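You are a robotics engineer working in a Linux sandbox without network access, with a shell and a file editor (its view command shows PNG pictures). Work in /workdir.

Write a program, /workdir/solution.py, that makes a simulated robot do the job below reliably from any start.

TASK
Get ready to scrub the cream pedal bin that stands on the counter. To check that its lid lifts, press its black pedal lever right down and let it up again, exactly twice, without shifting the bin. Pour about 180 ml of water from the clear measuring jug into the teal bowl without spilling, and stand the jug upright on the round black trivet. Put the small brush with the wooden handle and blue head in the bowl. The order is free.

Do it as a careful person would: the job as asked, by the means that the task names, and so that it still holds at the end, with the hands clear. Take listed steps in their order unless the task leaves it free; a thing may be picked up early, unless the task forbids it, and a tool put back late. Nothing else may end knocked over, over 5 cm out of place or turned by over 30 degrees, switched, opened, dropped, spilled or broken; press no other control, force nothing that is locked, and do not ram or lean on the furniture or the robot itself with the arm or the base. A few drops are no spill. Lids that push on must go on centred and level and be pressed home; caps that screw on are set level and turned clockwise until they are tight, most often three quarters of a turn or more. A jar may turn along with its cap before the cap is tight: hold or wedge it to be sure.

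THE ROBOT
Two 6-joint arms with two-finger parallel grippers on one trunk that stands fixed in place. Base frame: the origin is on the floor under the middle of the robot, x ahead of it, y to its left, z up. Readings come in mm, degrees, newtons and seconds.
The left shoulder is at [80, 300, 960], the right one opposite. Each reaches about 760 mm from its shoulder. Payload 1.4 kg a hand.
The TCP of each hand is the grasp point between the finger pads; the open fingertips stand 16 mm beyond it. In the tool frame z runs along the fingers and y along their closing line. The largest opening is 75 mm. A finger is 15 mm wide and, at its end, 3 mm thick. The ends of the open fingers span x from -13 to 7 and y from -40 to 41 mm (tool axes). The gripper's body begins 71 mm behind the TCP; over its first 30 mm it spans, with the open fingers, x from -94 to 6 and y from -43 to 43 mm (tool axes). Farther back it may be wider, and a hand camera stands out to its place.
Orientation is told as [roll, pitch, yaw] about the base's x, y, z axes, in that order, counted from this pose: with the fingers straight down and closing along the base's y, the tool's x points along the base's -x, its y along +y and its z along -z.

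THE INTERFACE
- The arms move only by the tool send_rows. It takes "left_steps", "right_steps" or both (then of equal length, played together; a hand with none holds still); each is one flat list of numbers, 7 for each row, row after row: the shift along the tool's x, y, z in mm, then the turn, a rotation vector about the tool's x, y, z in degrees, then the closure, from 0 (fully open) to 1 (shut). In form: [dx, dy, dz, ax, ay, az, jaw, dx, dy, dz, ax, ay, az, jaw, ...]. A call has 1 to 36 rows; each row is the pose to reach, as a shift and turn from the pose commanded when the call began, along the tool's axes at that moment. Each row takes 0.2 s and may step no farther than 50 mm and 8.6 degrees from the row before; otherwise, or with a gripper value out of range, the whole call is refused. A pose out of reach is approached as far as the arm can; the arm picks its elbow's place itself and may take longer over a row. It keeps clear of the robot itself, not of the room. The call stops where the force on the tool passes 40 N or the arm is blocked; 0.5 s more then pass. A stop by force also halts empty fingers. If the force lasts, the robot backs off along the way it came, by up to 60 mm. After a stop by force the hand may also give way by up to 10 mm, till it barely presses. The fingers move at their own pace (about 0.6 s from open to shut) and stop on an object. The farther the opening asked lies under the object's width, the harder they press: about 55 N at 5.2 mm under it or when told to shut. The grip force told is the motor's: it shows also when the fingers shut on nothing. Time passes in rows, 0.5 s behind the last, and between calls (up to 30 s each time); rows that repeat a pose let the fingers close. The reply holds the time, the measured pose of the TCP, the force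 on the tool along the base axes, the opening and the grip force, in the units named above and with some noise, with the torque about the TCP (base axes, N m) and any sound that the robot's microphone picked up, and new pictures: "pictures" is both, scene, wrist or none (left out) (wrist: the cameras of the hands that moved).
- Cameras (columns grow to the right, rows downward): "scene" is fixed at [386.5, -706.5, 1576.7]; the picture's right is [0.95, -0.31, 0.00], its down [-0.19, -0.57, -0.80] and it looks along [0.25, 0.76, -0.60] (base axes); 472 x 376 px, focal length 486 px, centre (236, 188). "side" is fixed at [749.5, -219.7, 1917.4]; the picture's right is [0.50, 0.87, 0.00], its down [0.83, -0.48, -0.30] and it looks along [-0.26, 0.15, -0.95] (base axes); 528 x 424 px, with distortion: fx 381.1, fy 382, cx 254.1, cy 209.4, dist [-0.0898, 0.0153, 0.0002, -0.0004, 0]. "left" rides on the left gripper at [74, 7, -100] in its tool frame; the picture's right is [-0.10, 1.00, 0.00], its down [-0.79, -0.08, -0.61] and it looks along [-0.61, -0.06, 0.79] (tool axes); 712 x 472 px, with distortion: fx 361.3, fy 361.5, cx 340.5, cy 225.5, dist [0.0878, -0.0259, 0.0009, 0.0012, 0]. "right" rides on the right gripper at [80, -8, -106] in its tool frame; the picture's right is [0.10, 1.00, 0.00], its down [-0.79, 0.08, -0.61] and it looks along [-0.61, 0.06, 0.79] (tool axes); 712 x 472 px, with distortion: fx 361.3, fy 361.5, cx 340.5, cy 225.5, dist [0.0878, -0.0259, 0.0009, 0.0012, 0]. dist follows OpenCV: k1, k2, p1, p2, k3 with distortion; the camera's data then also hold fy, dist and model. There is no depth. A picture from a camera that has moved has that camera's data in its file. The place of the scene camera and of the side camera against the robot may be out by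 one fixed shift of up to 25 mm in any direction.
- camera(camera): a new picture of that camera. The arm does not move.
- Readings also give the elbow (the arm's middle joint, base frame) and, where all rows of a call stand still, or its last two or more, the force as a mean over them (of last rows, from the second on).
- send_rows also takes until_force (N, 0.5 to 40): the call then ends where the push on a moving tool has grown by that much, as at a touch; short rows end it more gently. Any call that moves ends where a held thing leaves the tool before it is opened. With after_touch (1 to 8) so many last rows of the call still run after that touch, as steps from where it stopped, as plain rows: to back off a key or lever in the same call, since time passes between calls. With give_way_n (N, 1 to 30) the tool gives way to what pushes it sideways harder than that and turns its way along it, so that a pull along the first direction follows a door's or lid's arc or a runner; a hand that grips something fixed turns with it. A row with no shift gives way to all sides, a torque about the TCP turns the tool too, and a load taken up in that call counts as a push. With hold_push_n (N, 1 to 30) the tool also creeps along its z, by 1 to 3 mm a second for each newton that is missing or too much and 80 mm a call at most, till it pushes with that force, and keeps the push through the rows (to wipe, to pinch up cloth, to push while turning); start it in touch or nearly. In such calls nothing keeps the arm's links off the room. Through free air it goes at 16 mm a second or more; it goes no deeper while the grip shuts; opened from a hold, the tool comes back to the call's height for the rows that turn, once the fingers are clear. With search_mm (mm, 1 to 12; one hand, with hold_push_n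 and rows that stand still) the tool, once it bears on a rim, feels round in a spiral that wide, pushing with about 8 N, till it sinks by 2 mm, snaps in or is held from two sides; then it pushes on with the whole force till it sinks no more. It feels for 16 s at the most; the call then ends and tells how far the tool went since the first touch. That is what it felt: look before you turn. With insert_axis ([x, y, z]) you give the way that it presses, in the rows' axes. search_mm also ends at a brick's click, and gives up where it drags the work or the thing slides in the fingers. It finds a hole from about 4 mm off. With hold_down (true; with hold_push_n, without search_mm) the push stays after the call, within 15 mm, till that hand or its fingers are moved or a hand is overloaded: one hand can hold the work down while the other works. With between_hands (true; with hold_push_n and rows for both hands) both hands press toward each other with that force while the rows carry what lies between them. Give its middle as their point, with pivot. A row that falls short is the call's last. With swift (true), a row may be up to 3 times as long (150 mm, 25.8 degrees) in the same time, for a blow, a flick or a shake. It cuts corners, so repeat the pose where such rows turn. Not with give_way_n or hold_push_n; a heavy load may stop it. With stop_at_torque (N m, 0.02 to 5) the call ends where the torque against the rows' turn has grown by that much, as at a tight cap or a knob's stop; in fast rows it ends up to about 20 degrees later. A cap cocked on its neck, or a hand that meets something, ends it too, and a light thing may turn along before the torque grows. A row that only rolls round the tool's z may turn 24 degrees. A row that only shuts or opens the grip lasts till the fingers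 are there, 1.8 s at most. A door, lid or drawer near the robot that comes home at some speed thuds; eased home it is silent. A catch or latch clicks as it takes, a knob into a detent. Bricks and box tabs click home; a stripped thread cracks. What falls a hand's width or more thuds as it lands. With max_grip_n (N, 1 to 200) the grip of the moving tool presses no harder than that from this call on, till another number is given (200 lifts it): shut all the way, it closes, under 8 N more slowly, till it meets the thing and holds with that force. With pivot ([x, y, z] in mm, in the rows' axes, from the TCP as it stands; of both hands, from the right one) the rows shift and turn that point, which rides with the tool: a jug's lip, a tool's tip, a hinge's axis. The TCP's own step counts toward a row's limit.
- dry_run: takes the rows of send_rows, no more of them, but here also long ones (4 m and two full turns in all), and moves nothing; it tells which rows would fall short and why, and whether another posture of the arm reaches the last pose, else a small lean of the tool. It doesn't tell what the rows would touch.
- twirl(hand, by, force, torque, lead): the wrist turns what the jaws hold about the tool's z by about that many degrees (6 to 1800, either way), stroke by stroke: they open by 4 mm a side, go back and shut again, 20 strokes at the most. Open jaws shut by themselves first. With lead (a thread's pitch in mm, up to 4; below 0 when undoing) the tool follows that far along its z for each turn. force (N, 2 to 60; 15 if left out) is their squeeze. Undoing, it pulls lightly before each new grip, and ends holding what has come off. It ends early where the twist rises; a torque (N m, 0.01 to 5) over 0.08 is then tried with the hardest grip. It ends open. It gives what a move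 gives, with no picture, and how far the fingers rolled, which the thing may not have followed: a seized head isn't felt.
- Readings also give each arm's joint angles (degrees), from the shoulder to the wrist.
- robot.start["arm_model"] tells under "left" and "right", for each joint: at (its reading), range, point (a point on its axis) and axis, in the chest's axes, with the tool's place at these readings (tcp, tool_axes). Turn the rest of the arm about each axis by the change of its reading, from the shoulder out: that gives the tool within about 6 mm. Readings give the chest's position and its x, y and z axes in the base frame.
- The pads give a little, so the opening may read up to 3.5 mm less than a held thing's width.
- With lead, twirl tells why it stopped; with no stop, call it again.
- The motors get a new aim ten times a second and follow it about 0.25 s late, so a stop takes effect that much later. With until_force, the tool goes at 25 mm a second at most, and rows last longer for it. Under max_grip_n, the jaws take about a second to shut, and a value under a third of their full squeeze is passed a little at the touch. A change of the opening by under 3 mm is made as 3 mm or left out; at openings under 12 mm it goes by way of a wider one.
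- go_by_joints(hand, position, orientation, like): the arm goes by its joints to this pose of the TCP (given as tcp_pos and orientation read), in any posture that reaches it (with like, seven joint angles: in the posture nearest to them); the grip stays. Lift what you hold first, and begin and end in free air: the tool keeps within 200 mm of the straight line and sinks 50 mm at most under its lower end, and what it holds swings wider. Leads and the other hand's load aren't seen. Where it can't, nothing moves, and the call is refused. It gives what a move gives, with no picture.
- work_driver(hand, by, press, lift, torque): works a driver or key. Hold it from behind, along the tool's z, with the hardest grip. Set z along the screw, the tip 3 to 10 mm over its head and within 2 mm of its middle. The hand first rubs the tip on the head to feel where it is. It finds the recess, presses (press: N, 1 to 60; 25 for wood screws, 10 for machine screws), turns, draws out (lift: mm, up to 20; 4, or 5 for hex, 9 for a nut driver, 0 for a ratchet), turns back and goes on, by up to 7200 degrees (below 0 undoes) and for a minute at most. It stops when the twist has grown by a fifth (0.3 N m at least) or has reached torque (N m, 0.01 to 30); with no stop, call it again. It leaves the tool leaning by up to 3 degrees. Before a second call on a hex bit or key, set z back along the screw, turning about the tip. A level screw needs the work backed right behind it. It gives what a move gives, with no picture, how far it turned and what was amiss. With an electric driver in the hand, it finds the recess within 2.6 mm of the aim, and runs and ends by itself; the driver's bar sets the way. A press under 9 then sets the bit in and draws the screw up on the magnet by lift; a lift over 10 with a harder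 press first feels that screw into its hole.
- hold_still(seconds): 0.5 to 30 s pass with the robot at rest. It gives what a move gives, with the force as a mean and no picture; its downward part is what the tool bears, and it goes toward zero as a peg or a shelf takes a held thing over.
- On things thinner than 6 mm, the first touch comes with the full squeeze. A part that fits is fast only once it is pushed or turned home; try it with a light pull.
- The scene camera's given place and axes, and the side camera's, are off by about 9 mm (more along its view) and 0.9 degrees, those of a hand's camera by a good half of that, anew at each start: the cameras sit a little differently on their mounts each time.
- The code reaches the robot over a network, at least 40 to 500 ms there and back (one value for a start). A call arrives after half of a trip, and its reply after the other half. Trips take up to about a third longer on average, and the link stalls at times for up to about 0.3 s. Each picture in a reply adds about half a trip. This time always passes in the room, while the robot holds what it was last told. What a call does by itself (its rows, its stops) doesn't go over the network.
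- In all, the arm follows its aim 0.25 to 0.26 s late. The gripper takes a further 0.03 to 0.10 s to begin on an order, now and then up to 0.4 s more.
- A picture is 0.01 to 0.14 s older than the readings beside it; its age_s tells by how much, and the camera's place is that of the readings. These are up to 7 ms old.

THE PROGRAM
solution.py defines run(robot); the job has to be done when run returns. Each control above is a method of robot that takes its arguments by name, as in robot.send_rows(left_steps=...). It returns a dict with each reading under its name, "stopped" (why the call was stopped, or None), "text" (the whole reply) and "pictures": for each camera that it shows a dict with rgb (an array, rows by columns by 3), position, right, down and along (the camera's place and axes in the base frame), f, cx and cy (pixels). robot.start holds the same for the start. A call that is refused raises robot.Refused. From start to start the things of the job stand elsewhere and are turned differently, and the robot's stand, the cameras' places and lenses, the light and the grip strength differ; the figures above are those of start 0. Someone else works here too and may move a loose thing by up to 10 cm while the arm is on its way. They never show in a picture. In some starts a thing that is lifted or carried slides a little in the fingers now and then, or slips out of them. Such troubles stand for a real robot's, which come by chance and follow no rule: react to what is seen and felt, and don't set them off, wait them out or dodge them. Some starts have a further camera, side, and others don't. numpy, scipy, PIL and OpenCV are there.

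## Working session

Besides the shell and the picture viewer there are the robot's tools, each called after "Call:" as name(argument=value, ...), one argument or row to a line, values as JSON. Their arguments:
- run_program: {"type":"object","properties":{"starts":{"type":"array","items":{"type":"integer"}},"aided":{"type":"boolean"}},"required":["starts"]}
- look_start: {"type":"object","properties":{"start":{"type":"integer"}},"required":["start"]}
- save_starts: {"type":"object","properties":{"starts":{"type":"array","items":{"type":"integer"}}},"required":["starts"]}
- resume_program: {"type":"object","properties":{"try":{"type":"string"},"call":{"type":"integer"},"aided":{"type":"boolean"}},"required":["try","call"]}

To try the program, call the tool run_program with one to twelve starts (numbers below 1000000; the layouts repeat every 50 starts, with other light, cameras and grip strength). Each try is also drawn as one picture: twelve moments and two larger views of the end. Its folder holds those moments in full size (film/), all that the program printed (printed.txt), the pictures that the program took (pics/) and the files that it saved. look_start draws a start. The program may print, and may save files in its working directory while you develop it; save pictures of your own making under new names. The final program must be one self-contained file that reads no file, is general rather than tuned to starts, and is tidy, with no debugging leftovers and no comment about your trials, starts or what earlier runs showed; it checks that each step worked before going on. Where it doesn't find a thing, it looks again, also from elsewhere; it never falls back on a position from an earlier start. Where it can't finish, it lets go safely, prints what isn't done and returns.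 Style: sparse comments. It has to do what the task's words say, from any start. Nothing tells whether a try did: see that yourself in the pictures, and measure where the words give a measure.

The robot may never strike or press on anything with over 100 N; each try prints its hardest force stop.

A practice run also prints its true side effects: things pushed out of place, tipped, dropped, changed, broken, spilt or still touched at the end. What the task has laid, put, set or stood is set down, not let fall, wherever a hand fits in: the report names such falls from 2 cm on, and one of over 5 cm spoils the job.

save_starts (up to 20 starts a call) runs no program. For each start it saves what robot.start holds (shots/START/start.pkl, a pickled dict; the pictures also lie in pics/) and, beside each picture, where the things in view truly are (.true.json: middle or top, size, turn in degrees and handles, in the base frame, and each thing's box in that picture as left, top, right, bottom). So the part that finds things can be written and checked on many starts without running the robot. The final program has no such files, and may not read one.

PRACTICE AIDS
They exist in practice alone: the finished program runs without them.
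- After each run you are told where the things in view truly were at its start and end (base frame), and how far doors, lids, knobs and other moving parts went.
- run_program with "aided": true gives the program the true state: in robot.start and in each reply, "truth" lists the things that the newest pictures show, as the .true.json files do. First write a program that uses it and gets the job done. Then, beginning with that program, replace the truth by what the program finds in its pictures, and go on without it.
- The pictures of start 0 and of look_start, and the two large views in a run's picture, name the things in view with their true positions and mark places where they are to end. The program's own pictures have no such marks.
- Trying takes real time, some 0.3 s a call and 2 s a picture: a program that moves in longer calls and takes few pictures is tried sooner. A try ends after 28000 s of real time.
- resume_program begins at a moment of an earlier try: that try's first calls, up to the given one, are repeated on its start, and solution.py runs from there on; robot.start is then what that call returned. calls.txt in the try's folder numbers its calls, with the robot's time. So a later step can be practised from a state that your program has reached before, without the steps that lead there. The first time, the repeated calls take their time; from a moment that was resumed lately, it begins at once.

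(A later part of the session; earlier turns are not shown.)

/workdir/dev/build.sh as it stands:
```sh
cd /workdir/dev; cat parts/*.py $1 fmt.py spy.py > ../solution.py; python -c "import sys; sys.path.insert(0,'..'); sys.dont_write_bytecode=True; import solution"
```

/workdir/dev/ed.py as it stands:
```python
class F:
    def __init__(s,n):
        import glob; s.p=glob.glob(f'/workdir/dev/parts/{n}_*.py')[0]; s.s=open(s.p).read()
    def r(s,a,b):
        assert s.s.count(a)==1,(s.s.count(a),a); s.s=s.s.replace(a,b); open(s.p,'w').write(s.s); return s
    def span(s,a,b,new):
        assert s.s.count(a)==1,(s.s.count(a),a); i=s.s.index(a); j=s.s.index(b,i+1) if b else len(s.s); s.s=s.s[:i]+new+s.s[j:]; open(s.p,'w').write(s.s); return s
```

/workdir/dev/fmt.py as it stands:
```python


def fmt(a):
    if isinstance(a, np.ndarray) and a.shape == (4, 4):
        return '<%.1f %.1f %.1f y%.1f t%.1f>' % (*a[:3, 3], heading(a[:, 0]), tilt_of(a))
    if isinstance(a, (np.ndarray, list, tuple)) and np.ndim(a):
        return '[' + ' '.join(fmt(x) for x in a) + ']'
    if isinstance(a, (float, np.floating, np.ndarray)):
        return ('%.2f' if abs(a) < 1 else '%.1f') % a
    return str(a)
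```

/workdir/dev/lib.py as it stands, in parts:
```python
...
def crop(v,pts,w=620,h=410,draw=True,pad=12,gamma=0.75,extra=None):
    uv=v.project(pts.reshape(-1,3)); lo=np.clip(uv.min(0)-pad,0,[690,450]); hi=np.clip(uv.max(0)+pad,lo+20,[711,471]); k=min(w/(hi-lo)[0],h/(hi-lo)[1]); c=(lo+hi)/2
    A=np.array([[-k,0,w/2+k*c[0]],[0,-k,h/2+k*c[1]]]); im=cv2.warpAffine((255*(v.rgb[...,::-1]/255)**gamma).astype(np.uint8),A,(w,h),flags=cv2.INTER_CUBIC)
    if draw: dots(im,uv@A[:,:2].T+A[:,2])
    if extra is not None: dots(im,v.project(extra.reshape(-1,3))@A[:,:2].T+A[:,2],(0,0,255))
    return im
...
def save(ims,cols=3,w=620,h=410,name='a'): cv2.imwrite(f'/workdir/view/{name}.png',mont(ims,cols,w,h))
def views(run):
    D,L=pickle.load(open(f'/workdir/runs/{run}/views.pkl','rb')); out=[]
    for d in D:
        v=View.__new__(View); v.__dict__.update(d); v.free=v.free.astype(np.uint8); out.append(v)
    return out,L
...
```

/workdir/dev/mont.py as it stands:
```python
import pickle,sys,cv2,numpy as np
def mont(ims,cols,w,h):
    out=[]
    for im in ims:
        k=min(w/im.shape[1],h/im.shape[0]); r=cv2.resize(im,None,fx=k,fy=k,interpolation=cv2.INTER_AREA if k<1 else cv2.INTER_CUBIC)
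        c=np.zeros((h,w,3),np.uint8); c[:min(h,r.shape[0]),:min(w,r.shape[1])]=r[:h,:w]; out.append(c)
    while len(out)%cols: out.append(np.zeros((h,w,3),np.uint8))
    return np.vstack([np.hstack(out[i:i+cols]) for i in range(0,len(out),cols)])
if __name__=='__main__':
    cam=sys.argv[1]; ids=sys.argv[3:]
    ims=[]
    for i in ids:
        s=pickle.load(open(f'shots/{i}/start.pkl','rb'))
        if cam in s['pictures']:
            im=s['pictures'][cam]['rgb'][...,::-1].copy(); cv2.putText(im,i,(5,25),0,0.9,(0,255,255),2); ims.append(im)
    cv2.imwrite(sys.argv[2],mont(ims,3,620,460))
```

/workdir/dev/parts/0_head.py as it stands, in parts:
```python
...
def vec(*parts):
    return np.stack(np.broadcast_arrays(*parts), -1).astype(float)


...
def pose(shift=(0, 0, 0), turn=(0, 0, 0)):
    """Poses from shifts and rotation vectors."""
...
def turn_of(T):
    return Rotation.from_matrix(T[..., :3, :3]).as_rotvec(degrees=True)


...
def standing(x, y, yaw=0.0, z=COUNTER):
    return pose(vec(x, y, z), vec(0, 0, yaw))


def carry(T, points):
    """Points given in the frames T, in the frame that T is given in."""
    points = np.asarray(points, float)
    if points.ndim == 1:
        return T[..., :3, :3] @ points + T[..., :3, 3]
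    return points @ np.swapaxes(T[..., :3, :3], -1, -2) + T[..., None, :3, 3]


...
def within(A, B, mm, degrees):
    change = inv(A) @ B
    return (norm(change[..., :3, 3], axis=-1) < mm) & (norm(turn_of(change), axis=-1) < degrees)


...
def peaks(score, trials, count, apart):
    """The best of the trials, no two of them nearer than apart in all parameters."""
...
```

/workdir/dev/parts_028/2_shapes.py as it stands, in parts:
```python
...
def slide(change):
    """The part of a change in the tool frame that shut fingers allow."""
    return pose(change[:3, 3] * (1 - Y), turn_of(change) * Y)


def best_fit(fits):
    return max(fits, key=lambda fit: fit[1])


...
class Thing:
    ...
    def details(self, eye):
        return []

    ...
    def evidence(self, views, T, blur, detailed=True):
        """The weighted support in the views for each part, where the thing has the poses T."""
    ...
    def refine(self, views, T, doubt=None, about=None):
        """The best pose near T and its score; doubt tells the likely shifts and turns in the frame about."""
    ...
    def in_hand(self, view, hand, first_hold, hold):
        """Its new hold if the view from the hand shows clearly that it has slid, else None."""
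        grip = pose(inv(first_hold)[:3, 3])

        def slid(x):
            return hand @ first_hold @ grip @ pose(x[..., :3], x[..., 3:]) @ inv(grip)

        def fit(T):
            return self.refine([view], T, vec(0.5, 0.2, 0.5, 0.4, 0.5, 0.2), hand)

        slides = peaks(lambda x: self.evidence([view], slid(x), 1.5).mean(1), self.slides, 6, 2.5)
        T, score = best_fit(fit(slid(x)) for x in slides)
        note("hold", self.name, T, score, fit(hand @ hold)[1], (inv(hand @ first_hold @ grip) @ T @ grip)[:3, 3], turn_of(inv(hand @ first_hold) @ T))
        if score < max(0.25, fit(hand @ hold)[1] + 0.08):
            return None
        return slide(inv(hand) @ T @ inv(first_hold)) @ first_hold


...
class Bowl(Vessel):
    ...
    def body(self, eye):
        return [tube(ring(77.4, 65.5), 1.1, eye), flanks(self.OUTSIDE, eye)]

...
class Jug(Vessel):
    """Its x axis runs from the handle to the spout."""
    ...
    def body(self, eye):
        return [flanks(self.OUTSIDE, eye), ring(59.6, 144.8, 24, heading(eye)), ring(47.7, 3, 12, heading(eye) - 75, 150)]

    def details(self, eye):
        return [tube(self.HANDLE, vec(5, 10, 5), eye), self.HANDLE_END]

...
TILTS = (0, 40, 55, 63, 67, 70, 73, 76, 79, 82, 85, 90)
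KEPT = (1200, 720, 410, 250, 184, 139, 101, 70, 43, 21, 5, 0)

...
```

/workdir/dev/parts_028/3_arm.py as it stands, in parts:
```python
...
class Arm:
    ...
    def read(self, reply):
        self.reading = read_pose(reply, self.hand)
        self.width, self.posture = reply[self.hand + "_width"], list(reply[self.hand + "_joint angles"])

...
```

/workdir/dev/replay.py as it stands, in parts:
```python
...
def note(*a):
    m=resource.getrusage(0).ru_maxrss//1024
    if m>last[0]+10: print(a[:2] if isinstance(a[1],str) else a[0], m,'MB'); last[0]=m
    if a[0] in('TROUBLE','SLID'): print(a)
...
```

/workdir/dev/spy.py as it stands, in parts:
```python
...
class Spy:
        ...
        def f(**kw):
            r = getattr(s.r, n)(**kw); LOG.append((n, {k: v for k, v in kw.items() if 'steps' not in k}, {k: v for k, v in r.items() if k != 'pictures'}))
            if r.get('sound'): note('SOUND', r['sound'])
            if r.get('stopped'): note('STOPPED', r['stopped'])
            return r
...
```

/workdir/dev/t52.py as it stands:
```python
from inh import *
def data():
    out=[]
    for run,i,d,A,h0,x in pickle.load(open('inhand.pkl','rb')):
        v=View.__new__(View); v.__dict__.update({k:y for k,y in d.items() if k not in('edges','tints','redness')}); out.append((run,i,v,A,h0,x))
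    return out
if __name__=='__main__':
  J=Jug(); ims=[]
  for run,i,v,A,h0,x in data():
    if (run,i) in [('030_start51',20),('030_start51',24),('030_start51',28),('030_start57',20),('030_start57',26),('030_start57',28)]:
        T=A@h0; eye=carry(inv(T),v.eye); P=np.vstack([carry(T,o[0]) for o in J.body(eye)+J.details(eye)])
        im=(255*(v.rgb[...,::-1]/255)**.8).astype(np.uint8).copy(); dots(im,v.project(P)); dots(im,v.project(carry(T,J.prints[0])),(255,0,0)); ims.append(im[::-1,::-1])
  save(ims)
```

```bash
cd /workdir; python - <<'E'
import sys; sys.path.insert(0,'/workdir/dev')
from ed import F
s=open('dev/parts/2_shapes.py').read()
a=s.index('        def fit(T):\n            return self.refine([view], T, vec(0.5'); b=s.index('        return slide(inv(hand)')
s=s[:a]+'''        def fit(near):
            T, score = self.refine([view], near, vec(0.5, 0.2, 0.5, 0.4, 0.5, 0.2), hand)
            return T, score - 0.045 * (norm(turn_of(inv(hand @ hold) @ T)) / self.slides[:, 3:].max()) ** 2

        slides = peaks(lambda x: self.evidence([view], slid(x), 2.5).mean(1), self.slides, 10, 2.5)
        fits = [fit(near) for near in (hand @ hold, *map(slid, slides))]
        unmoved = [score for T, score in fits if within(T @ grip, hand @ hold @ grip, 4, 3.5)]
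        T, score = best_fit(fits)
        note("hold", self.name, T, score, max(unmoved, default=0), (inv(hand @ first_hold @ grip) @ T @ grip)[:3, 3], turn_of(inv(hand @ first_hold) @ T))
        if score < max([0.18, *unmoved]) + 0.06:
            return None
'''+s[b:]
s=s.replace("KEPT = (1200, 720, 410, 250, 184, 139, 101, 70, 43, 21, 5, 0)","KEPT = (1200, 720, 405, 243, 177, 132, 95, 66, 41, 20, 5, 0)")
open('dev/parts/2_shapes.py','w').write(s)
E
cd dev; cat > t55.py <<'E'
from t52 import *
from multiprocessing import Pool
cv2.setNumThreads(1); QUIET[0]=True
D=data(); J=Jug()
def job(r):
    hold=None; out=[]
    for run,i,v,A,h0,x in D:
        if run!=r: continue
        hold=h0 if hold is None else hold; grip=pose(inv(h0)[:3,3])
        h=J.in_hand(v,A,h0,hold)
        if h is not None: hold=h
        e=inv(h0@grip)@hold@grip
        if h is not None or abs(e[2,3]-x[2]-3.7)>5: out.append('%d:%s%.0f,%.0f(true %.0f,%.0f)'%(i,'' if h is not None else 'MISS',e[2,3],turn_of(e)[0],x[2]+3.7,x[3]))
    return r,out
with Pool(2) as p:
    for r,o in p.map(job,sorted({d[0] for d in D})):
        if o: print(r,*o)
E
OMP_NUM_THREADS=1 python t55.py
```

```text
014_start0 30:-11,5(true -7,4) 34:MISS-11,5(true -6,5) 36:MISS-11,5(true -5,4)
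020_start26 34:MISS0,-0(true -7,-0) 35:MISS0,-0(true -6,-1) 39:MISS0,-0(true -5,-2)
020_start29 28:-5,-1(true -6,0)
020_start55 30:-5,4(true -6,0) 34:-17,1(true -14,7) 36:-22,-2(true -15,1)
030_start51 24:-7,-2(true -11,-0) 26:MISS-7,-2(true -13,1) 27:MISS-7,-2(true -14,-0) 28:-18,3(true -18,3)
030_start53 28:-11,1(true -9,1)
030_start57 28:MISS0,0(true -6,1) 31:MISS0,0(true -5,1)
```

```bash
cd /workdir; sh dev/build.sh; rm -rf runs/00[1-9]*/pics runs/01*/pics; cp -r dev/parts dev/parts_031
```

```text
(no output)
```

Call:
run_program(
  starts=[61,62,63,64,65,66,68,69],
  aided=true,
)

```text
start 61: the program ran to its end; ended at 327 s after 149 calls; force stops 0; side effects: none; picture: runs/031_start61/film.png
truly, at the start (base frame, mm): pedal middle [520.0, 300.0, 954.0], turned to -0.0 degrees (shut 0.0, open 6.0); measuring jug middle [699.0, -132.0, 987.0], turned -90.0 degrees; teal bowl middle [580.0, 80.0, 949.0], turned -90.0 degrees; trivet top [534.0, -170.0, 933.0], turned -179.0 degrees; pastry brush middle [500.0, 2.0, 921.0], turned 0.0 degrees; trivet middle [534.0, -170.0, 924.0], turned -179.0 degrees; mushroom gills middle [513.0, -484.0, 940.0], turned -90.0 degrees; mushroom gills middle [521.0, -474.0, 940.0], turned -90.0 degrees; mushroom gills middle [512.0, -506.0, 940.0], turned -90.0 degrees; mushroom gills middle [540.0, -471.0, 940.0], turned -90.0 degrees; mushroom gills middle [516.0, -522.0, 940.0], turned -90.0 degrees; mushroom gills middle [559.0, -474.0, 940.0], turned -90.0 degrees; portobello mushroom middle [540.0, -500.0, 933.0], turned -90.0 degrees; mushroom stem middle [540.0, -500.0, 951.0], turned -90.0 degrees; mushroom gills middle [528.0, -528.0, 940.0], turned -90.0 degrees; mushroom gills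 middle [567.0, -484.0, 940.0], turned -90.0 degrees
truly, at the end (base frame, mm): pedal middle [520.0, 300.0, 954.0], turned to -0.0 degrees (shut 0.0, open 6.0); measuring jug middle [540.0, -186.0, 1005.0], turned -63.0 degrees; teal bowl middle [580.0, 80.0, 949.0], turned -90.0 degrees; trivet top [534.0, -170.0, 933.0], turned -179.0 degrees; pastry brush middle [537.0, 96.0, 977.0], turned -21.0 degrees; mushroom gills middle [513.0, -484.0, 940.0], turned -90.0 degrees; mushroom gills middle [512.0, -506.0, 940.0], turned -90.0 degrees; mushroom gills middle [521.0, -474.0, 940.0], turned -90.0 degrees; mushroom gills middle [516.0, -522.0, 940.0], turned -90.0 degrees; mushroom stem middle [540.0, -500.0, 951.0], turned -90.0 degrees; mushroom gills middle [540.0, -471.0, 940.0], turned -90.0 degrees; mushroom gills middle [528.0, -528.0, 940.0], turned -90.0 degrees; portobello mushroom middle [540.0, -500.0, 933.0], turned -90.0 degrees; mushroom gills middle [559.0, -474.0, 940.0], turned -90.0 degrees; mushroom gills middle [552.0, -528.0, 940.0], turned -90.0 degrees; mushroom gills middle [567.0, -484.0, 940.0], turned -90.0 degrees
truly, parts that move: pedal turns from 0 (shut) to 6 (open) degrees: -0 at the start, -0 to 6.5 on the way, -0 at the end; pedal bin lid turns from 0 (shut) to 94 (open) degrees: -0 at the start, -0 to -0 on the way, -0 at the end; top kitchen unit drawer slides from 0 (shut) to 635 (open) mm: 0 at the start, 0 to 0 on the way, 0 at the end

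start 62: the program ran to its end; ended at 358 s after 207 calls; force stops 0; side effects: none; picture: runs/031_start62/film.png
truly, at the start (base frame, mm): pedal middle [520.0, 300.0, 954.0], turned to -0.0 degrees (shut 0.0, open 6.0); measuring jug middle [680.0, -115.0, 987.0], turned -90.0 degrees; teal bowl middle [580.0, 80.0, 949.0], turned -90.0 degrees; trivet top [493.0, -208.0, 933.0], turned 2.0 degrees; pastry brush middle [500.0, 2.0, 921.0], turned 0.0 degrees; trivet middle [493.0, -208.0, 924.0], turned 2.0 degrees; mushroom gills middle [513.0, -484.0, 940.0], turned -90.0 degrees; mushroom gills middle [521.0, -474.0, 940.0], turned -90.0 degrees; mushroom gills middle [512.0, -506.0, 940.0], turned -90.0 degrees; mushroom gills middle [540.0, -471.0, 940.0], turned -90.0 degrees; mushroom gills middle [559.0, -474.0, 940.0], turned -90.0 degrees; portobello mushroom middle [540.0, -500.0, 933.0], turned -90.0 degrees; mushroom stem middle [540.0, -500.0, 951.0], turned -90.0 degrees; mushroom gills middle [567.0, -484.0, 940.0], turned -90.0 degrees; mushroom gills middle [568.0, -506.0, 940.0], turned -90.0 degrees; pedal bin middle [670.0, 300.0, 1087.0], turned -90.0 degrees
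truly, at the end (base frame, mm): pedal middle [520.0, 300.0, 954.0], turned to -0.0 degrees (shut 0.0, open 6.0); measuring jug middle [496.0, -230.0, 1005.0], turned -59.0 degrees; teal bowl middle [580.0, 80.0, 949.0], turned -90.0 degrees; trivet top [493.0, -208.0, 933.0], turned 2.0 degrees; pastry brush middle [538.0, 95.0, 978.0], turned -20.0 degrees; mushroom gills middle [513.0, -484.0, 940.0], turned -90.0 degrees; mushroom gills middle [512.0, -506.0, 940.0], turned -90.0 degrees; mushroom gills middle [521.0, -474.0, 940.0], turned -90.0 degrees; mushroom gills middle [516.0, -522.0, 940.0], turned -90.0 degrees; mushroom stem middle [540.0, -500.0, 951.0], turned -90.0 degrees; mushroom gills middle [540.0, -471.0, 940.0], turned -90.0 degrees; mushroom gills middle [528.0, -528.0, 940.0], turned -90.0 degrees; portobello mushroom middle [540.0, -500.0, 933.0], turned -90.0 degrees; mushroom gills middle [559.0, -474.0, 940.0], turned -90.0 degrees; mushroom gills middle [552.0, -528.0, 940.0], turned -90.0 degrees; mushroom gills middle [567.0, -484.0, 940.0], turned -90.0 degrees
truly, parts that move: pedal turns from 0 (shut) to 6 (open) degrees: -0 at the start, -0 to 6.5 on the way, -0 at the end; pedal bin lid turns from 0 (shut) to 94 (open) degrees: -0 at the start, -0 to -0 on the way, -0 at the end; top kitchen unit drawer slides from 0 (shut) to 635 (open) mm: 0 at the start, 0 to 0 on the way, 0 at the end; front right burner knob turns from 0 (shut) to 190 (open) degrees: 0 at the start, 0 to 0 on the way, 0 at the end; second kitchen unit drawer slides from 0 (shut) to 635 (open) mm: 0 at the start, 0 to 0 on the way, 0 at the end

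start 63: the program ran to its end; ended at 342 s after 180 calls; force stops 0; side effects: none; picture: runs/031_start63/film.png
truly, at the start (base frame, mm): pedal middle [570.0, 200.0, 954.0], turned to -0.0 degrees (shut 0.0, open 6.0); measuring jug middle [730.0, -215.0, 987.0], turned -90.0 degrees; teal bowl middle [630.0, -20.0, 949.0], turned -90.0 degrees; trivet top [541.0, -268.0, 933.0], turned -172.0 degrees; pastry brush middle [550.0, -98.0, 921.0], turned 0.0 degrees; trivet middle [541.0, -268.0, 924.0], turned -172.0 degrees; pedal bin middle [720.0, 200.0, 1087.0], turned -90.0 degrees; mushroom gills middle [571.0, -574.0, 940.0], turned -90.0 degrees; mushroom gills middle [563.0, -584.0, 940.0], turned -90.0 degrees; mushroom gills middle [590.0, -571.0, 940.0], turned -90.0 degrees; mushroom gills middle [562.0, -606.0, 940.0], turned -90.0 degrees; mushroom gills middle [609.0, -574.0, 940.0], turned -90.0 degrees; portobello mushroom middle [590.0, -600.0, 933.0], turned -90.0 degrees; top kitchen unit drawer middle [788.0, 194.0, 790.0], slid to 0.0 (shut 0.0, open 635.0); mushroom gills middle [566.0, -622.0, 940.0], turned -90.0 degrees; mushroom stem middle [590.0, -600.0, 951.0], turned -90.0 degrees
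truly, at the end (base frame, mm): pedal middle [570.0, 200.0, 954.0], turned to -0.0 degrees (shut 0.0, open 6.0); measuring jug middle [544.0, -286.0, 1005.0], turned -72.0 degrees; teal bowl middle [630.0, -20.0, 949.0], turned -90.0 degrees; trivet top [541.0, -268.0, 933.0], turned -172.0 degrees; pastry brush middle [591.0, 5.0, 977.0], turned -31.0 degrees; mushroom gills middle [563.0, -584.0, 940.0], turned -90.0 degrees; mushroom gills middle [571.0, -574.0, 940.0], turned -90.0 degrees; mushroom gills middle [562.0, -606.0, 940.0], turned -90.0 degrees; trivet middle [541.0, -268.0, 924.0], turned -172.0 degrees; mushroom gills middle [590.0, -571.0, 940.0], turned -90.0 degrees; mushroom gills middle [566.0, -622.0, 940.0], turned -90.0 degrees; mushroom stem middle [590.0, -600.0, 951.0], turned -90.0 degrees; portobello mushroom middle [590.0, -600.0, 933.0], turned -90.0 degrees; mushroom gills middle [609.0, -574.0, 940.0], turned -90.0 degrees; mushroom gills middle [578.0, -628.0, 940.0], turned -90.0 degrees; front right burner knob middle [574.0, 570.0, 848.0], turned to 0.0 degrees (shut 0.0, open 190.0)
truly, parts that move: pedal turns from 0 (shut) to 6 (open) degrees: -0 at the start, -0 to 6.5 on the way, -0 at the end; top kitchen unit drawer slides from 0 (shut) to 635 (open) mm: 0 at the start, 0 to 0 on the way, 0 at the end; left pot cupboard door turns from 0 (shut) to 108 (open) degrees: 0 at the start, 0 to 0 on the way, 0 at the end; front right burner knob turns from 0 (shut) to 190 (open) degrees: 0 at the start, 0 to 0 on the way, 0 at the end; pedal bin lid turns from 0 (shut) to 94 (open) degrees: -0 at the start, -0 to -0 on the way, -0 at the end; second kitchen unit drawer slides from 0 (shut) to 635 (open) mm: 0 at the start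, 0 to 0 on the way, 0 at the end

start 64: the program ran to its end; ended at 385 s after 176 calls; force stops 0; side effects: none; picture: runs/031_start64/film.png
truly, at the start (base frame, mm): pedal middle [470.0, 250.0, 954.0], turned to -0.0 degrees (shut 0.0, open 6.0); measuring jug middle [630.0, -165.0, 987.0], turned -90.0 degrees; teal bowl middle [530.0, 30.0, 949.0], turned -90.0 degrees; trivet top [457.0, -211.0, 933.0], turned -175.0 degrees; pastry brush middle [450.0, -48.0, 921.0], turned 0.0 degrees; trivet middle [457.0, -211.0, 924.0], turned -175.0 degrees; mushroom gills middle [471.0, -524.0, 940.0], turned -90.0 degrees; mushroom gills middle [463.0, -534.0, 940.0], turned -90.0 degrees; mushroom gills middle [490.0, -521.0, 940.0], turned -90.0 degrees; mushroom gills middle [462.0, -556.0, 940.0], turned -90.0 degrees; mushroom gills middle [509.0, -524.0, 940.0], turned -90.0 degrees; mushroom gills middle [466.0, -572.0, 940.0], turned -90.0 degrees; portobello mushroom middle [490.0, -550.0, 933.0], turned -90.0 degrees; mushroom stem middle [490.0, -550.0, 951.0], turned -90.0 degrees; mushroom gills middle [517.0, -534.0, 940.0], turned -90.0 degrees; mushroom gills middle [518.0, -556.0, 940.0], turned -90.0 degrees
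truly, at the end (base frame, mm): pedal middle [470.0, 250.0, 954.0], turned to -0.0 degrees (shut 0.0, open 6.0); measuring jug middle [462.0, -222.0, 1005.0], turned -52.0 degrees; teal bowl middle [530.0, 30.0, 949.0], turned -90.0 degrees; trivet top [457.0, -211.0, 933.0], turned -175.0 degrees; pastry brush middle [484.0, 15.0, 977.0], turned 20.0 degrees; mushroom gills middle [463.0, -534.0, 940.0], turned -90.0 degrees; mushroom gills middle [471.0, -524.0, 940.0], turned -90.0 degrees; mushroom gills middle [462.0, -556.0, 940.0], turned -90.0 degrees; mushroom gills middle [490.0, -521.0, 940.0], turned -90.0 degrees; mushroom gills middle [466.0, -572.0, 940.0], turned -90.0 degrees; mushroom stem middle [490.0, -550.0, 951.0], turned -90.0 degrees; portobello mushroom middle [490.0, -550.0, 933.0], turned -90.0 degrees; mushroom gills middle [509.0, -524.0, 940.0], turned -90.0 degrees; mushroom gills middle [478.0, -578.0, 940.0], turned -90.0 degrees; mushroom gills middle [517.0, -534.0, 940.0], turned -90.0 degrees; mushroom gills middle [502.0, -578.0, 940.0], turned -90.0 degrees
truly, parts that move: pedal turns from 0 (shut) to 6 (open) degrees: -0 at the start, -0 to 6.5 on the way, -0 at the end; pedal bin lid turns from 0 (shut) to 94 (open) degrees: -0 at the start, -0 to -0 on the way, -0 at the end; top kitchen unit drawer slides from 0 (shut) to 635 (open) mm: 0 at the start, 0 to 0 on the way, 0 at the end; second kitchen unit drawer slides from 0 (shut) to 635 (open) mm: 0 at the start, 0 to 0 on the way, 0 at the end; kitchen timer dial turns from 0 (shut) to 355 (open) degrees: 0 at the start, 0 to 0 on the way, 0 at the end; back right burner knob turns from 0 (shut) to 190 (open) degrees: 0 at the start, 0 to 0 on the way, 0 at the end

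start 65: the program ran to its end; ended at 376 s after 198 calls; force stops 0; side effects: none; picture: runs/031_start65/film.png
truly, at the start (base frame, mm): pedal middle [570.0, 250.0, 954.0], turned to -0.0 degrees (shut 0.0, open 6.0); measuring jug middle [730.0, -165.0, 987.0], turned -90.0 degrees; teal bowl middle [630.0, 30.0, 949.0], turned -90.0 degrees; trivet top [545.0, -193.0, 933.0], turned 5.0 degrees; pastry brush middle [550.0, -48.0, 921.0], turned 0.0 degrees; trivet middle [545.0, -193.0, 924.0], turned 5.0 degrees; pedal bin middle [720.0, 250.0, 1087.0], turned -90.0 degrees; mushroom gills middle [571.0, -524.0, 940.0], turned -90.0 degrees; mushroom gills middle [563.0, -534.0, 940.0], turned -90.0 degrees; mushroom gills middle [590.0, -521.0, 940.0], turned -90.0 degrees; mushroom gills middle [562.0, -556.0, 940.0], turned -90.0 degrees; mushroom gills middle [609.0, -524.0, 940.0], turned -90.0 degrees; mushroom gills middle [566.0, -572.0, 940.0], turned -90.0 degrees; portobello mushroom middle [590.0, -550.0, 933.0], turned -90.0 degrees; mushroom stem middle [590.0, -550.0, 951.0], turned -90.0 degrees; mushroom gills middle [617.0, -534.0, 940.0], turned -90.0 degrees
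truly, at the end (base frame, mm): pedal middle [570.0, 250.0, 954.0], turned to -0.0 degrees (shut 0.0, open 6.0); measuring jug middle [543.0, -212.0, 1005.0], turned -92.0 degrees; teal bowl middle [630.0, 30.0, 949.0], turned -90.0 degrees; trivet top [545.0, -193.0, 933.0], turned 5.0 degrees; pastry brush middle [591.0, 54.0, 976.0], turned -30.0 degrees; mushroom gills middle [563.0, -534.0, 940.0], turned -90.0 degrees; mushroom gills middle [562.0, -556.0, 940.0], turned -90.0 degrees; mushroom gills middle [571.0, -524.0, 940.0], turned -90.0 degrees; mushroom gills middle [566.0, -572.0, 940.0], turned -90.0 degrees; mushroom gills middle [590.0, -521.0, 940.0], turned -90.0 degrees; mushroom stem middle [590.0, -550.0, 951.0], turned -90.0 degrees; mushroom gills middle [578.0, -578.0, 940.0], turned -90.0 degrees; portobello mushroom middle [590.0, -550.0, 933.0], turned -90.0 degrees; mushroom gills middle [609.0, -524.0, 940.0], turned -90.0 degrees; mushroom gills middle [602.0, -578.0, 940.0], turned -90.0 degrees; mushroom gills middle [617.0, -534.0, 940.0], turned -90.0 degrees
truly, parts that move: pedal turns from 0 (shut) to 6 (open) degrees: -0 at the start, -0 to 6.5 on the way, -0 at the end; pedal bin lid turns from 0 (shut) to 94 (open) degrees: -0 at the start, -0 to -0 on the way, -0 at the end; top kitchen unit drawer slides from 0 (shut) to 635 (open) mm: 0 at the start, 0 to 0 on the way, 0 at the end; second kitchen unit drawer slides from 0 (shut) to 635 (open) mm: 0 at the start, 0 to 0 on the way, 0 at the end

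start 66: the program ran to its end; ended at 345 s after 181 calls; force stops 0; side effects: none; picture: runs/031_start66/film.png
truly, at the start (base frame, mm): pedal middle [470.0, 200.0, 954.0], turned to -0.0 degrees (shut 0.0, open 6.0); measuring jug middle [630.0, -215.0, 987.0], turned -90.0 degrees; teal bowl middle [530.0, -20.0, 949.0], turned -90.0 degrees; trivet top [443.0, -289.0, 933.0], turned 0.0 degrees; pastry brush middle [450.0, -98.0, 921.0], turned 0.0 degrees; mushroom gills middle [463.0, -584.0, 940.0], turned -90.0 degrees; mushroom gills middle [471.0, -574.0, 940.0], turned -90.0 degrees; mushroom gills middle [462.0, -606.0, 940.0], turned -90.0 degrees; trivet middle [443.0, -289.0, 924.0], turned 0.0 degrees; mushroom gills middle [490.0, -571.0, 940.0], turned -90.0 degrees; mushroom gills middle [466.0, -622.0, 940.0], turned -90.0 degrees; mushroom stem middle [490.0, -600.0, 951.0], turned -90.0 degrees; portobello mushroom middle [490.0, -600.0, 933.0], turned -90.0 degrees; mushroom gills middle [509.0, -574.0, 940.0], turned -90.0 degrees; mushroom gills middle [478.0, -628.0, 940.0], turned -90.0 degrees; mushroom gills middle [517.0, -584.0, 940.0], turned -90.0 degrees
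truly, at the end (base frame, mm): pedal middle [470.0, 200.0, 954.0], turned to -0.0 degrees (shut 0.0, open 6.0); measuring jug middle [451.0, -301.0, 1005.0], turned -52.0 degrees; teal bowl middle [530.0, -20.0, 949.0], turned -90.0 degrees; trivet top [443.0, -289.0, 933.0], turned 0.0 degrees; pastry brush middle [491.0, 3.0, 977.0], turned -29.0 degrees; mushroom gills middle [463.0, -584.0, 940.0], turned -90.0 degrees; mushroom gills middle [471.0, -574.0, 940.0], turned -90.0 degrees; trivet middle [443.0, -289.0, 924.0], turned 0.0 degrees; mushroom gills middle [462.0, -606.0, 940.0], turned -90.0 degrees; mushroom gills middle [490.0, -571.0, 940.0], turned -90.0 degrees; mushroom stem middle [490.0, -600.0, 951.0], turned -90.0 degrees; mushroom gills middle [466.0, -622.0, 940.0], turned -90.0 degrees; mushroom gills middle [509.0, -574.0, 940.0], turned -90.0 degrees; portobello mushroom middle [490.0, -600.0, 933.0], turned -90.0 degrees; mushroom gills middle [478.0, -628.0, 940.0], turned -90.0 degrees; mushroom gills middle [517.0, -584.0, 940.0], turned -90.0 degrees
truly, parts that move: pedal turns from 0 (shut) to 6 (open) degrees: -0 at the start, -0 to 6.5 on the way, -0 at the end; pedal bin lid turns from 0 (shut) to 94 (open) degrees: -0 at the start, -0 to 68.2 on the way, -0 at the end; front right burner knob turns from 0 (shut) to 190 (open) degrees: 0 at the start, 0 to 0 on the way, 0 at the end; top kitchen unit drawer slides from 0 (shut) to 635 (open) mm: 0 at the start, 0 to 0 on the way, 0 at the end; second kitchen unit drawer slides from 0 (shut) to 635 (open) mm: 0 at the start, 0 to 0 on the way, 0 at the end; kitchen timer dial turns from 0 (shut) to 355 (open) degrees: 0 at the start, 0 to 0 on the way, 0 at the end; back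 right burner knob turns from 0 (shut) to 190 (open) degrees: 0 at the start, 0 to 0 on the way, 0 at the end

start 68: the program ran to its end; ended at 396 s after 220 calls; force stops 0; side effects: none; picture: runs/031_start68/film.png
truly, at the start (base frame, mm): pedal middle [470.0, 250.0, 954.0], turned to -0.0 degrees (shut 0.0, open 6.0); measuring jug middle [630.0, -165.0, 987.0], turned -90.0 degrees; teal bowl middle [530.0, 30.0, 949.0], turned -90.0 degrees; trivet top [448.0, -241.0, 933.0], turned -80.0 degrees; pastry brush middle [450.0, -48.0, 921.0], turned 0.0 degrees; trivet middle [448.0, -241.0, 924.0], turned -80.0 degrees; mushroom gills middle [471.0, -524.0, 940.0], turned -90.0 degrees; mushroom gills middle [463.0, -534.0, 940.0], turned -90.0 degrees; mushroom gills middle [490.0, -521.0, 940.0], turned -90.0 degrees; mushroom gills middle [462.0, -556.0, 940.0], turned -90.0 degrees; mushroom gills middle [509.0, -524.0, 940.0], turned -90.0 degrees; mushroom gills middle [466.0, -572.0, 940.0], turned -90.0 degrees; portobello mushroom middle [490.0, -550.0, 933.0], turned -90.0 degrees; mushroom stem middle [490.0, -550.0, 951.0], turned -90.0 degrees; mushroom gills middle [517.0, -534.0, 940.0], turned -90.0 degrees; mushroom gills middle [478.0, -578.0, 940.0], turned -90.0 degrees
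truly, at the end (base frame, mm): pedal middle [470.0, 250.0, 954.0], turned to -0.0 degrees (shut 0.0, open 6.0); measuring jug middle [457.0, -256.0, 1005.0], turned -49.0 degrees; teal bowl middle [530.0, 30.0, 949.0], turned -90.0 degrees; trivet top [448.0, -241.0, 933.0], turned -80.0 degrees; pastry brush middle [491.0, 52.0, 977.0], turned -29.0 degrees; mushroom gills middle [463.0, -534.0, 940.0], turned -90.0 degrees; mushroom gills middle [471.0, -524.0, 940.0], turned -90.0 degrees; mushroom gills middle [462.0, -556.0, 940.0], turned -90.0 degrees; mushroom gills middle [490.0, -521.0, 940.0], turned -90.0 degrees; mushroom gills middle [466.0, -572.0, 940.0], turned -90.0 degrees; mushroom stem middle [490.0, -550.0, 951.0], turned -90.0 degrees; mushroom gills middle [509.0, -524.0, 940.0], turned -90.0 degrees; portobello mushroom middle [490.0, -550.0, 933.0], turned -90.0 degrees; mushroom gills middle [478.0, -578.0, 940.0], turned -90.0 degrees; mushroom gills middle [517.0, -534.0, 940.0], turned -90.0 degrees; mushroom gills middle [502.0, -578.0, 940.0], turned -90.0 degrees
truly, parts that move: pedal turns from 0 (shut) to 6 (open) degrees: -0 at the start, -0 to 6.5 on the way, -0 at the end; pedal bin lid turns from 0 (shut) to 94 (open) degrees: -0 at the start, -0 to -0 on the way, -0 at the end; front right burner knob turns from 0 (shut) to 190 (open) degrees: 0 at the start, 0 to 0 on the way, 0 at the end; top kitchen unit drawer slides from 0 (shut) to 635 (open) mm: 0 at the start, 0 to 0 on the way, 0 at the end; kitchen timer dial turns from 0 (shut) to 355 (open) degrees: 0 at the start, 0 to 0 on the way, 0 at the end; back right burner knob turns from 0 (shut) to 190 (open) degrees: 0 at the start, 0 to 0 on the way, 0 at the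 end

start 69: the program ran to its end; ended at 349 s after 197 calls; force stops 0; side effects: none; picture: runs/031_start69/film.png
truly, at the start (base frame, mm): pedal middle [470.0, 250.0, 954.0], turned to -0.0 degrees (shut 0.0, open 6.0); measuring jug middle [630.0, -165.0, 987.0], turned -90.0 degrees; teal bowl middle [530.0, 30.0, 949.0], turned -90.0 degrees; trivet top [449.0, -249.0, 933.0], turned -1.0 degrees; pastry brush middle [450.0, -48.0, 921.0], turned 0.0 degrees; trivet middle [449.0, -249.0, 924.0], turned -1.0 degrees; mushroom gills middle [471.0, -524.0, 940.0], turned -90.0 degrees; mushroom gills middle [463.0, -534.0, 940.0], turned -90.0 degrees; mushroom gills middle [490.0, -521.0, 940.0], turned -90.0 degrees; mushroom gills middle [462.0, -556.0, 940.0], turned -90.0 degrees; mushroom gills middle [509.0, -524.0, 940.0], turned -90.0 degrees; mushroom gills middle [466.0, -572.0, 940.0], turned -90.0 degrees; portobello mushroom middle [490.0, -550.0, 933.0], turned -90.0 degrees; mushroom stem middle [490.0, -550.0, 951.0], turned -90.0 degrees; mushroom gills middle [517.0, -534.0, 940.0], turned -90.0 degrees; mushroom gills middle [478.0, -578.0, 940.0], turned -90.0 degrees
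truly, at the end (base frame, mm): pedal middle [470.0, 250.0, 954.0], turned to -0.0 degrees (shut 0.0, open 6.0); measuring jug middle [457.0, -266.0, 1005.0], turned -49.0 degrees; teal bowl middle [530.0, 30.0, 949.0], turned -90.0 degrees; trivet top [449.0, -249.0, 933.0], turned -1.0 degrees; pastry brush middle [491.0, 51.0, 977.0], turned -29.0 degrees; mushroom gills middle [463.0, -534.0, 940.0], turned -90.0 degrees; mushroom gills middle [471.0, -524.0, 940.0], turned -90.0 degrees; mushroom gills middle [462.0, -556.0, 940.0], turned -90.0 degrees; mushroom gills middle [490.0, -521.0, 940.0], turned -90.0 degrees; mushroom gills middle [466.0, -572.0, 940.0], turned -90.0 degrees; mushroom stem middle [490.0, -550.0, 951.0], turned -90.0 degrees; mushroom gills middle [509.0, -524.0, 940.0], turned -90.0 degrees; portobello mushroom middle [490.0, -550.0, 933.0], turned -90.0 degrees; mushroom gills middle [478.0, -578.0, 940.0], turned -90.0 degrees; trivet middle [449.0, -249.0, 924.0], turned -1.0 degrees; mushroom gills middle [517.0, -534.0, 940.0], turned -90.0 degrees
truly, parts that move: pedal turns from 0 (shut) to 6 (open) degrees: -0 at the start, -0 to 6.5 on the way, -0 at the end; pedal bin lid turns from 0 (shut) to 94 (open) degrees: -0 at the start, -0 to -0 on the way, -0 at the end; front right burner knob turns from 0 (shut) to 190 (open) degrees: 0 at the start, 0 to 0 on the way, 0 at the end; top kitchen unit drawer slides from 0 (shut) to 635 (open) mm: 0 at the start, 0 to 0 on the way, 0 at the end; second kitchen unit drawer slides from 0 (shut) to 635 (open) mm: 0 at the start, 0 to 0 on the way, 0 at the end; kitchen timer dial turns from 0 (shut) to 355 (open) degrees: 0 at the start, 0 to 0 on the way, 0 at the end
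```

```bash
cd /workdir; grep -E "brush|TROUBLE" runs/031_start64/notes.txt | grep -v look_at | head -14 | cut -c1-150; echo; grep -E "jug|TROUBLE" runs/031_start68/notes.txt | head -32 | cut -c1-150
```

```text
24/9 survey brush <519.8 -47.9 915.0 y0.1 t0.0> 0.38 TRUE<524 -48 916 y0 t0>
119/36 STEP putting the brush in the bowl 
125/40 find brush <520.4 -47.1 915.0 y0.2 t0.0> 0.43 [0.30 0.36 0.57 0.50] TRUE<524 -48 916 y0 t0>
125/40 take_brush left 21.8 [-135.0 0.00 35.0] 
129/41 confirm brush <520.5 -47.3 914.6 y0.3 t0.0> 0.42 0.58 [0.26 0.35 0.53 0.53] TRUE<524 -48 916 y0 t0>
129/41 approach brush <520.3 -47.1 914.9 y0.3 t0.0> TRUE<524 -48 916 y0 t0>
131/42 confirm brush <537.6 -51.5 916.4 y3.5 t0.0> 0.14 22.6 [0.18 0.29 0.13 -0.02] TRUE<611 -50 916 y3 t0>
131/42 confirm brush <607.7 -49.9 913.2 y2.8 t0.0> 0.38 88.2 WIDE TRUE<611 -50 916 y3 t0>
131/42 TROUBLE the brush is no longer where it was 
134/42 STEP putting the brush in the bowl 
142/46 find brush <605.7 -49.9 914.1 y2.7 t0.0> 0.39 [0.22 0.35 0.55 0.46] TRUE<611 -50 916 y3 t0>
146/48 find brush <605.9 -49.6 914.0 y2.8 t0.0> 0.41 [0.27 0.35 0.56 0.46] TRUE<611 -50 916 y3 t0>
146/48 take_brush right 11.5 [-150.0 0.00 50.0] 
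149/49 confirm brush <608.8 -49.5 912.9 y2.7 t0.0> 0.40 3.1 [0.24 0.35 0.54 0.48] TRUE<611 -50 916 y3 t0>

24/9 survey jug <628.5 -152.8 914.4 y89.1 t0.0> 0.41 TRUE<630 -148 915 y90 t0>
53/15 look_at jug right 1.0 40.0 21.0 1.1 -6.0 
55/16 look_at jug left 1.0 -40.0 21.0 1.4 17.0 
57/17 find jug <628.2 -153.0 911.7 y-20.3 t0.0> 0.28 [0.37 0.20 0.54 0.07 0.00 0.61 0.18] TRUE<630 -148 915 y90 t0>
57/17 water jug 278.7 39.5 0.26 0.13 9.5 
57/17 take_jug [-112.3 -57.6 16.3 -127.4] 
61/18 confirm jug <631.0 -149.1 912.0 y-15.9 t0.0> 0.14 8.6 [0.38 0.20 0.00 0.03 0.14 0.12 0.09] TRUE<630 -148 915 y90 t0>
61/18 confirm jug <636.8 -145.6 913.4 y-147.8 t0.0> 0.28 181.7 WIDE TRUE<630 -148 915 y90 t0>
61/18 TROUBLE the jug is no longer where it was 
68/20 look_at jug right 1.0 50.0 21.0 1.4 17.0 
70/21 look_at jug left 1.0 -20.0 21.0 1.4 17.0 
72/22 find jug <629.8 -153.8 912.0 y-15.6 t0.0> 0.32 [0.41 0.15 0.44 -0.02 0.02 1.2 0.10] TRUE<630 -148 915 y90 t0>
72/22 take_jug [-115.4 -51.1 16.5 -126.2] 
75/23 confirm jug <640.8 -146.3 912.6 y-24.2 t0.0> 0.10 26.4 [0.14 0.13 0.00 -0.05 0.07 0.18 0.25] TRUE<630 -148 915 y90 t0>
75/23 confirm jug <628.8 -135.8 915.6 y65.6 t0.0> 0.26 108.4 WIDE TRUE<630 -148 915 y90 t0>
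75/23 TROUBLE the jug is no longer where it was 
82/25 look_at jug left 1.0 -50.0 21.0 1.4 6.0 
84/26 look_at jug right 1.0 50.0 21.0 1.4 17.0 
86/27 find jug <628.3 -156.3 912.4 y87.3 t0.0> 0.35 [0.35 0.16 0.36 0.17 0.05 1.1 0.27] TRUE<630 -148 915 y90 t0>
86/27 take_jug [-119.6 -26.0 -130.2 17.0] 
90/28 confirm jug <632.5 -151.8 914.7 y87.9 t0.0> 0.38 7.3 [0.41 0.25 0.02 0.34 -0.06 1.4 0.37] TRUE<630 -148 915 y90 t0>
90/28 approach jug <632.4 -151.8 914.7 y87.9 t0.0> TRUE<630 -148 915 y90 t0>
93/29 confirm jug <630.0 -152.1 914.6 y88.5 t0.0> 0.40 3.0 [0.37 0.19 0.55 0.45 -0.04 1.4 -0.11] TRUE<630 -148 915 y90 t0>
93/29 approach jug <630.2 -152.3 914.6 y88.3 t0.0> TRUE<630 -148 915 y90 t0>
98/29 gripped jug 9.6 <-95.1 8.4 81.7 y87.5 t111.6> TRUE<630 -148 916 y90 t1>
111/30 hold jug <614.4 -158.5 948.5 y90.4 t2.4> 0.33 0.33 [-0.12 0.25 0.97] [0.35 0.19 -1.8] TRUE<615 -154 947 y91 t3>
115/32 hold jug <640.1 -104.1 953.3 y128.9 t1.4> 0.32 0.32 [-0.61 0.22 0.71] [0.82 0.70 -0.96] TRUE<641 -100 956 y128 t1>
135/34 hold jug <647.5 -111.1 993.5 y131.2 t51.4> 0.37 0.37 [-0.16 -0.38 -1.2] [-1.2 0.21 0.10] TRUE<617 -78 1050 y-49 t52>
153/35 tilt jug <640.2 -107.6 1019.2 y133.0 t70.2> <642.0 -106.9 1027.7 y130.0 t70.7> 149.5 129.1 TRUE<603 -62 1057 y-47 t71>
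154/36 tilt jug TRUE<603 -62 1057 y-47 t71>
156/36 tilt jug <639.5 -106.5 1028.6 y132.1 t73.0> <641.1 -105.9 1032.8 y130.0 t73.1> 184.0 94.7 TRUE<601 -59 1063 y-48 t74>
157/37 tilt jug TRUE<601 -59 1063 y-48 t74>
```

```bash
cd /workdir/dev; grep -E "calibrate|relocate" ../runs/031_start68/notes.txt | head -20 | cut -c1-150; cat > t56.py <<'E'
from lib import *
V,L=views('031_start68'); J=Jug(); ims=[]
for i in (16,17,21,22,26,27):
    v=V[i]; T0=standing(628.5,-152.8,89.1); T,s=J.refine([v],T0); F=standing(629.8,-153.8,-15.6,912)
    note(i,v.hand,T,s,J.evidence([v],T,.7),J.evidence([v],F,.7))
    eye=carry(inv(T0),v.eye); P=np.vstack([carry(T0,o[0]) for o in J.body(eye)+J.details(eye)])
    ims.append(crop(v,P,extra=carry(F,J.prints[0]),pad=40))
save(ims)
E
python t56.py
```

```text
24/9 calibrate [-0.61 -0.09 -0.04 -1.2 0.56 1.7 -3.1 -1.1 0.95] [-0.13 0.32 -0.02 1.8 -0.46 -0.55 3.1 1.1 0.99] 1487 822 
26/10 relocate left [0.04 -0.08 0.08 -0.08 -0.10 0.02] 266 194 0.16 [-0.07 0.07 -0.15] 
28/11 relocate: few 0 
36/12 relocate left [-0.15 -0.28 0.15 0.17 0.14 0.06] 115 56 0.26 [-1.4 0.02 0.11] 
39/13 relocate left [-0.25 -0.33 0.11 0.30 0.23 -0.04] 135 69 0.25 [-1.6 -0.74 0.72] 
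51/14 relocate: few 27 
53/15 relocate: few 21 
55/16 relocate: few 28 
57/17 relocate left [0.13 0.02 -0.00 -0.07 0.14 0.12] 70 8 0.19 [1.1 0.79 -0.06] 
61/18 relocate: few 0 
66/19 relocate left [0.08 0.14 -0.06 -0.12 -0.11 -0.05] 196 80 0.23 [0.83 -0.27 -0.57] 
68/20 relocate left [0.12 0.13 -0.03 -0.16 -0.19 0.03] 313 111 0.25 [1.0 -0.28 -0.64] 
70/21 relocate: few 16 
72/22 relocate left [-0.04 0.09 0.07 -0.00 0.13 0.09] 493 233 0.21 [0.11 0.03 -0.84] 
75/23 relocate: few 0 
80/24 relocate left [-0.06 -0.01 -0.14 -0.01 -0.10 -0.10] 365 182 0.18 [-0.28 -0.64 0.56] 
82/25 relocate left [-0.10 -0.04 -0.02 -0.00 0.10 -0.09] 336 206 0.18 [-0.39 -0.44 0.28] 
84/26 relocate left [0.25 -0.09 0.02 0.11 0.16 0.05] 473 280 0.20 [0.38 2.0 0.53] 
86/27 relocate: few 32 
90/28 relocate right [0.01 -0.03 -0.01 -0.08 -0.06 0.00] 68 0 0.23 [0.27 0.06 0.31] 
16 right <626.6 -155.4 912.4 y87.6 t0.0> 0.40 [0.37 0.24 0.68 0.21 0.05 1.4 0.01] [0.31 0.13 0.43 0.03 0.00 0.05 0.04]
17 left <628.0 -152.6 914.6 y90.2 t0.0> 0.40 [0.34 0.29 0.60 0.13 -0.04 1.6 -0.12] [0.36 0.21 0.59 -0.09 0.00 1.0 0.21]
21 right <626.3 -157.9 912.9 y86.6 t0.0> 0.40 [0.37 0.18 0.55 0.30 0.06 1.3 0.13] [0.43 0.20 0.39 0.03 0.15 0.96 0.13]
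22 left <628.4 -152.7 914.5 y89.6 t0.0> 0.49 [0.42 0.31 0.73 0.15 -0.08 1.6 0.26] [0.40 0.10 0.49 -0.06 -0.12 1.4 0.07]
26 left <628.0 -153.3 914.1 y90.8 t0.0> 0.39 [0.41 0.18 0.21 0.05 0.03 1.7 0.14] [0.37 0.23 0.17 0.02 -0.03 0.82 -0.19]
27 right <626.2 -158.2 913.0 y86.5 t0.0> 0.40 [0.38 0.17 0.60 0.30 0.09 1.2 0.12] [0.43 0.20 0.34 0.04 0.16 0.92 0.12]
```

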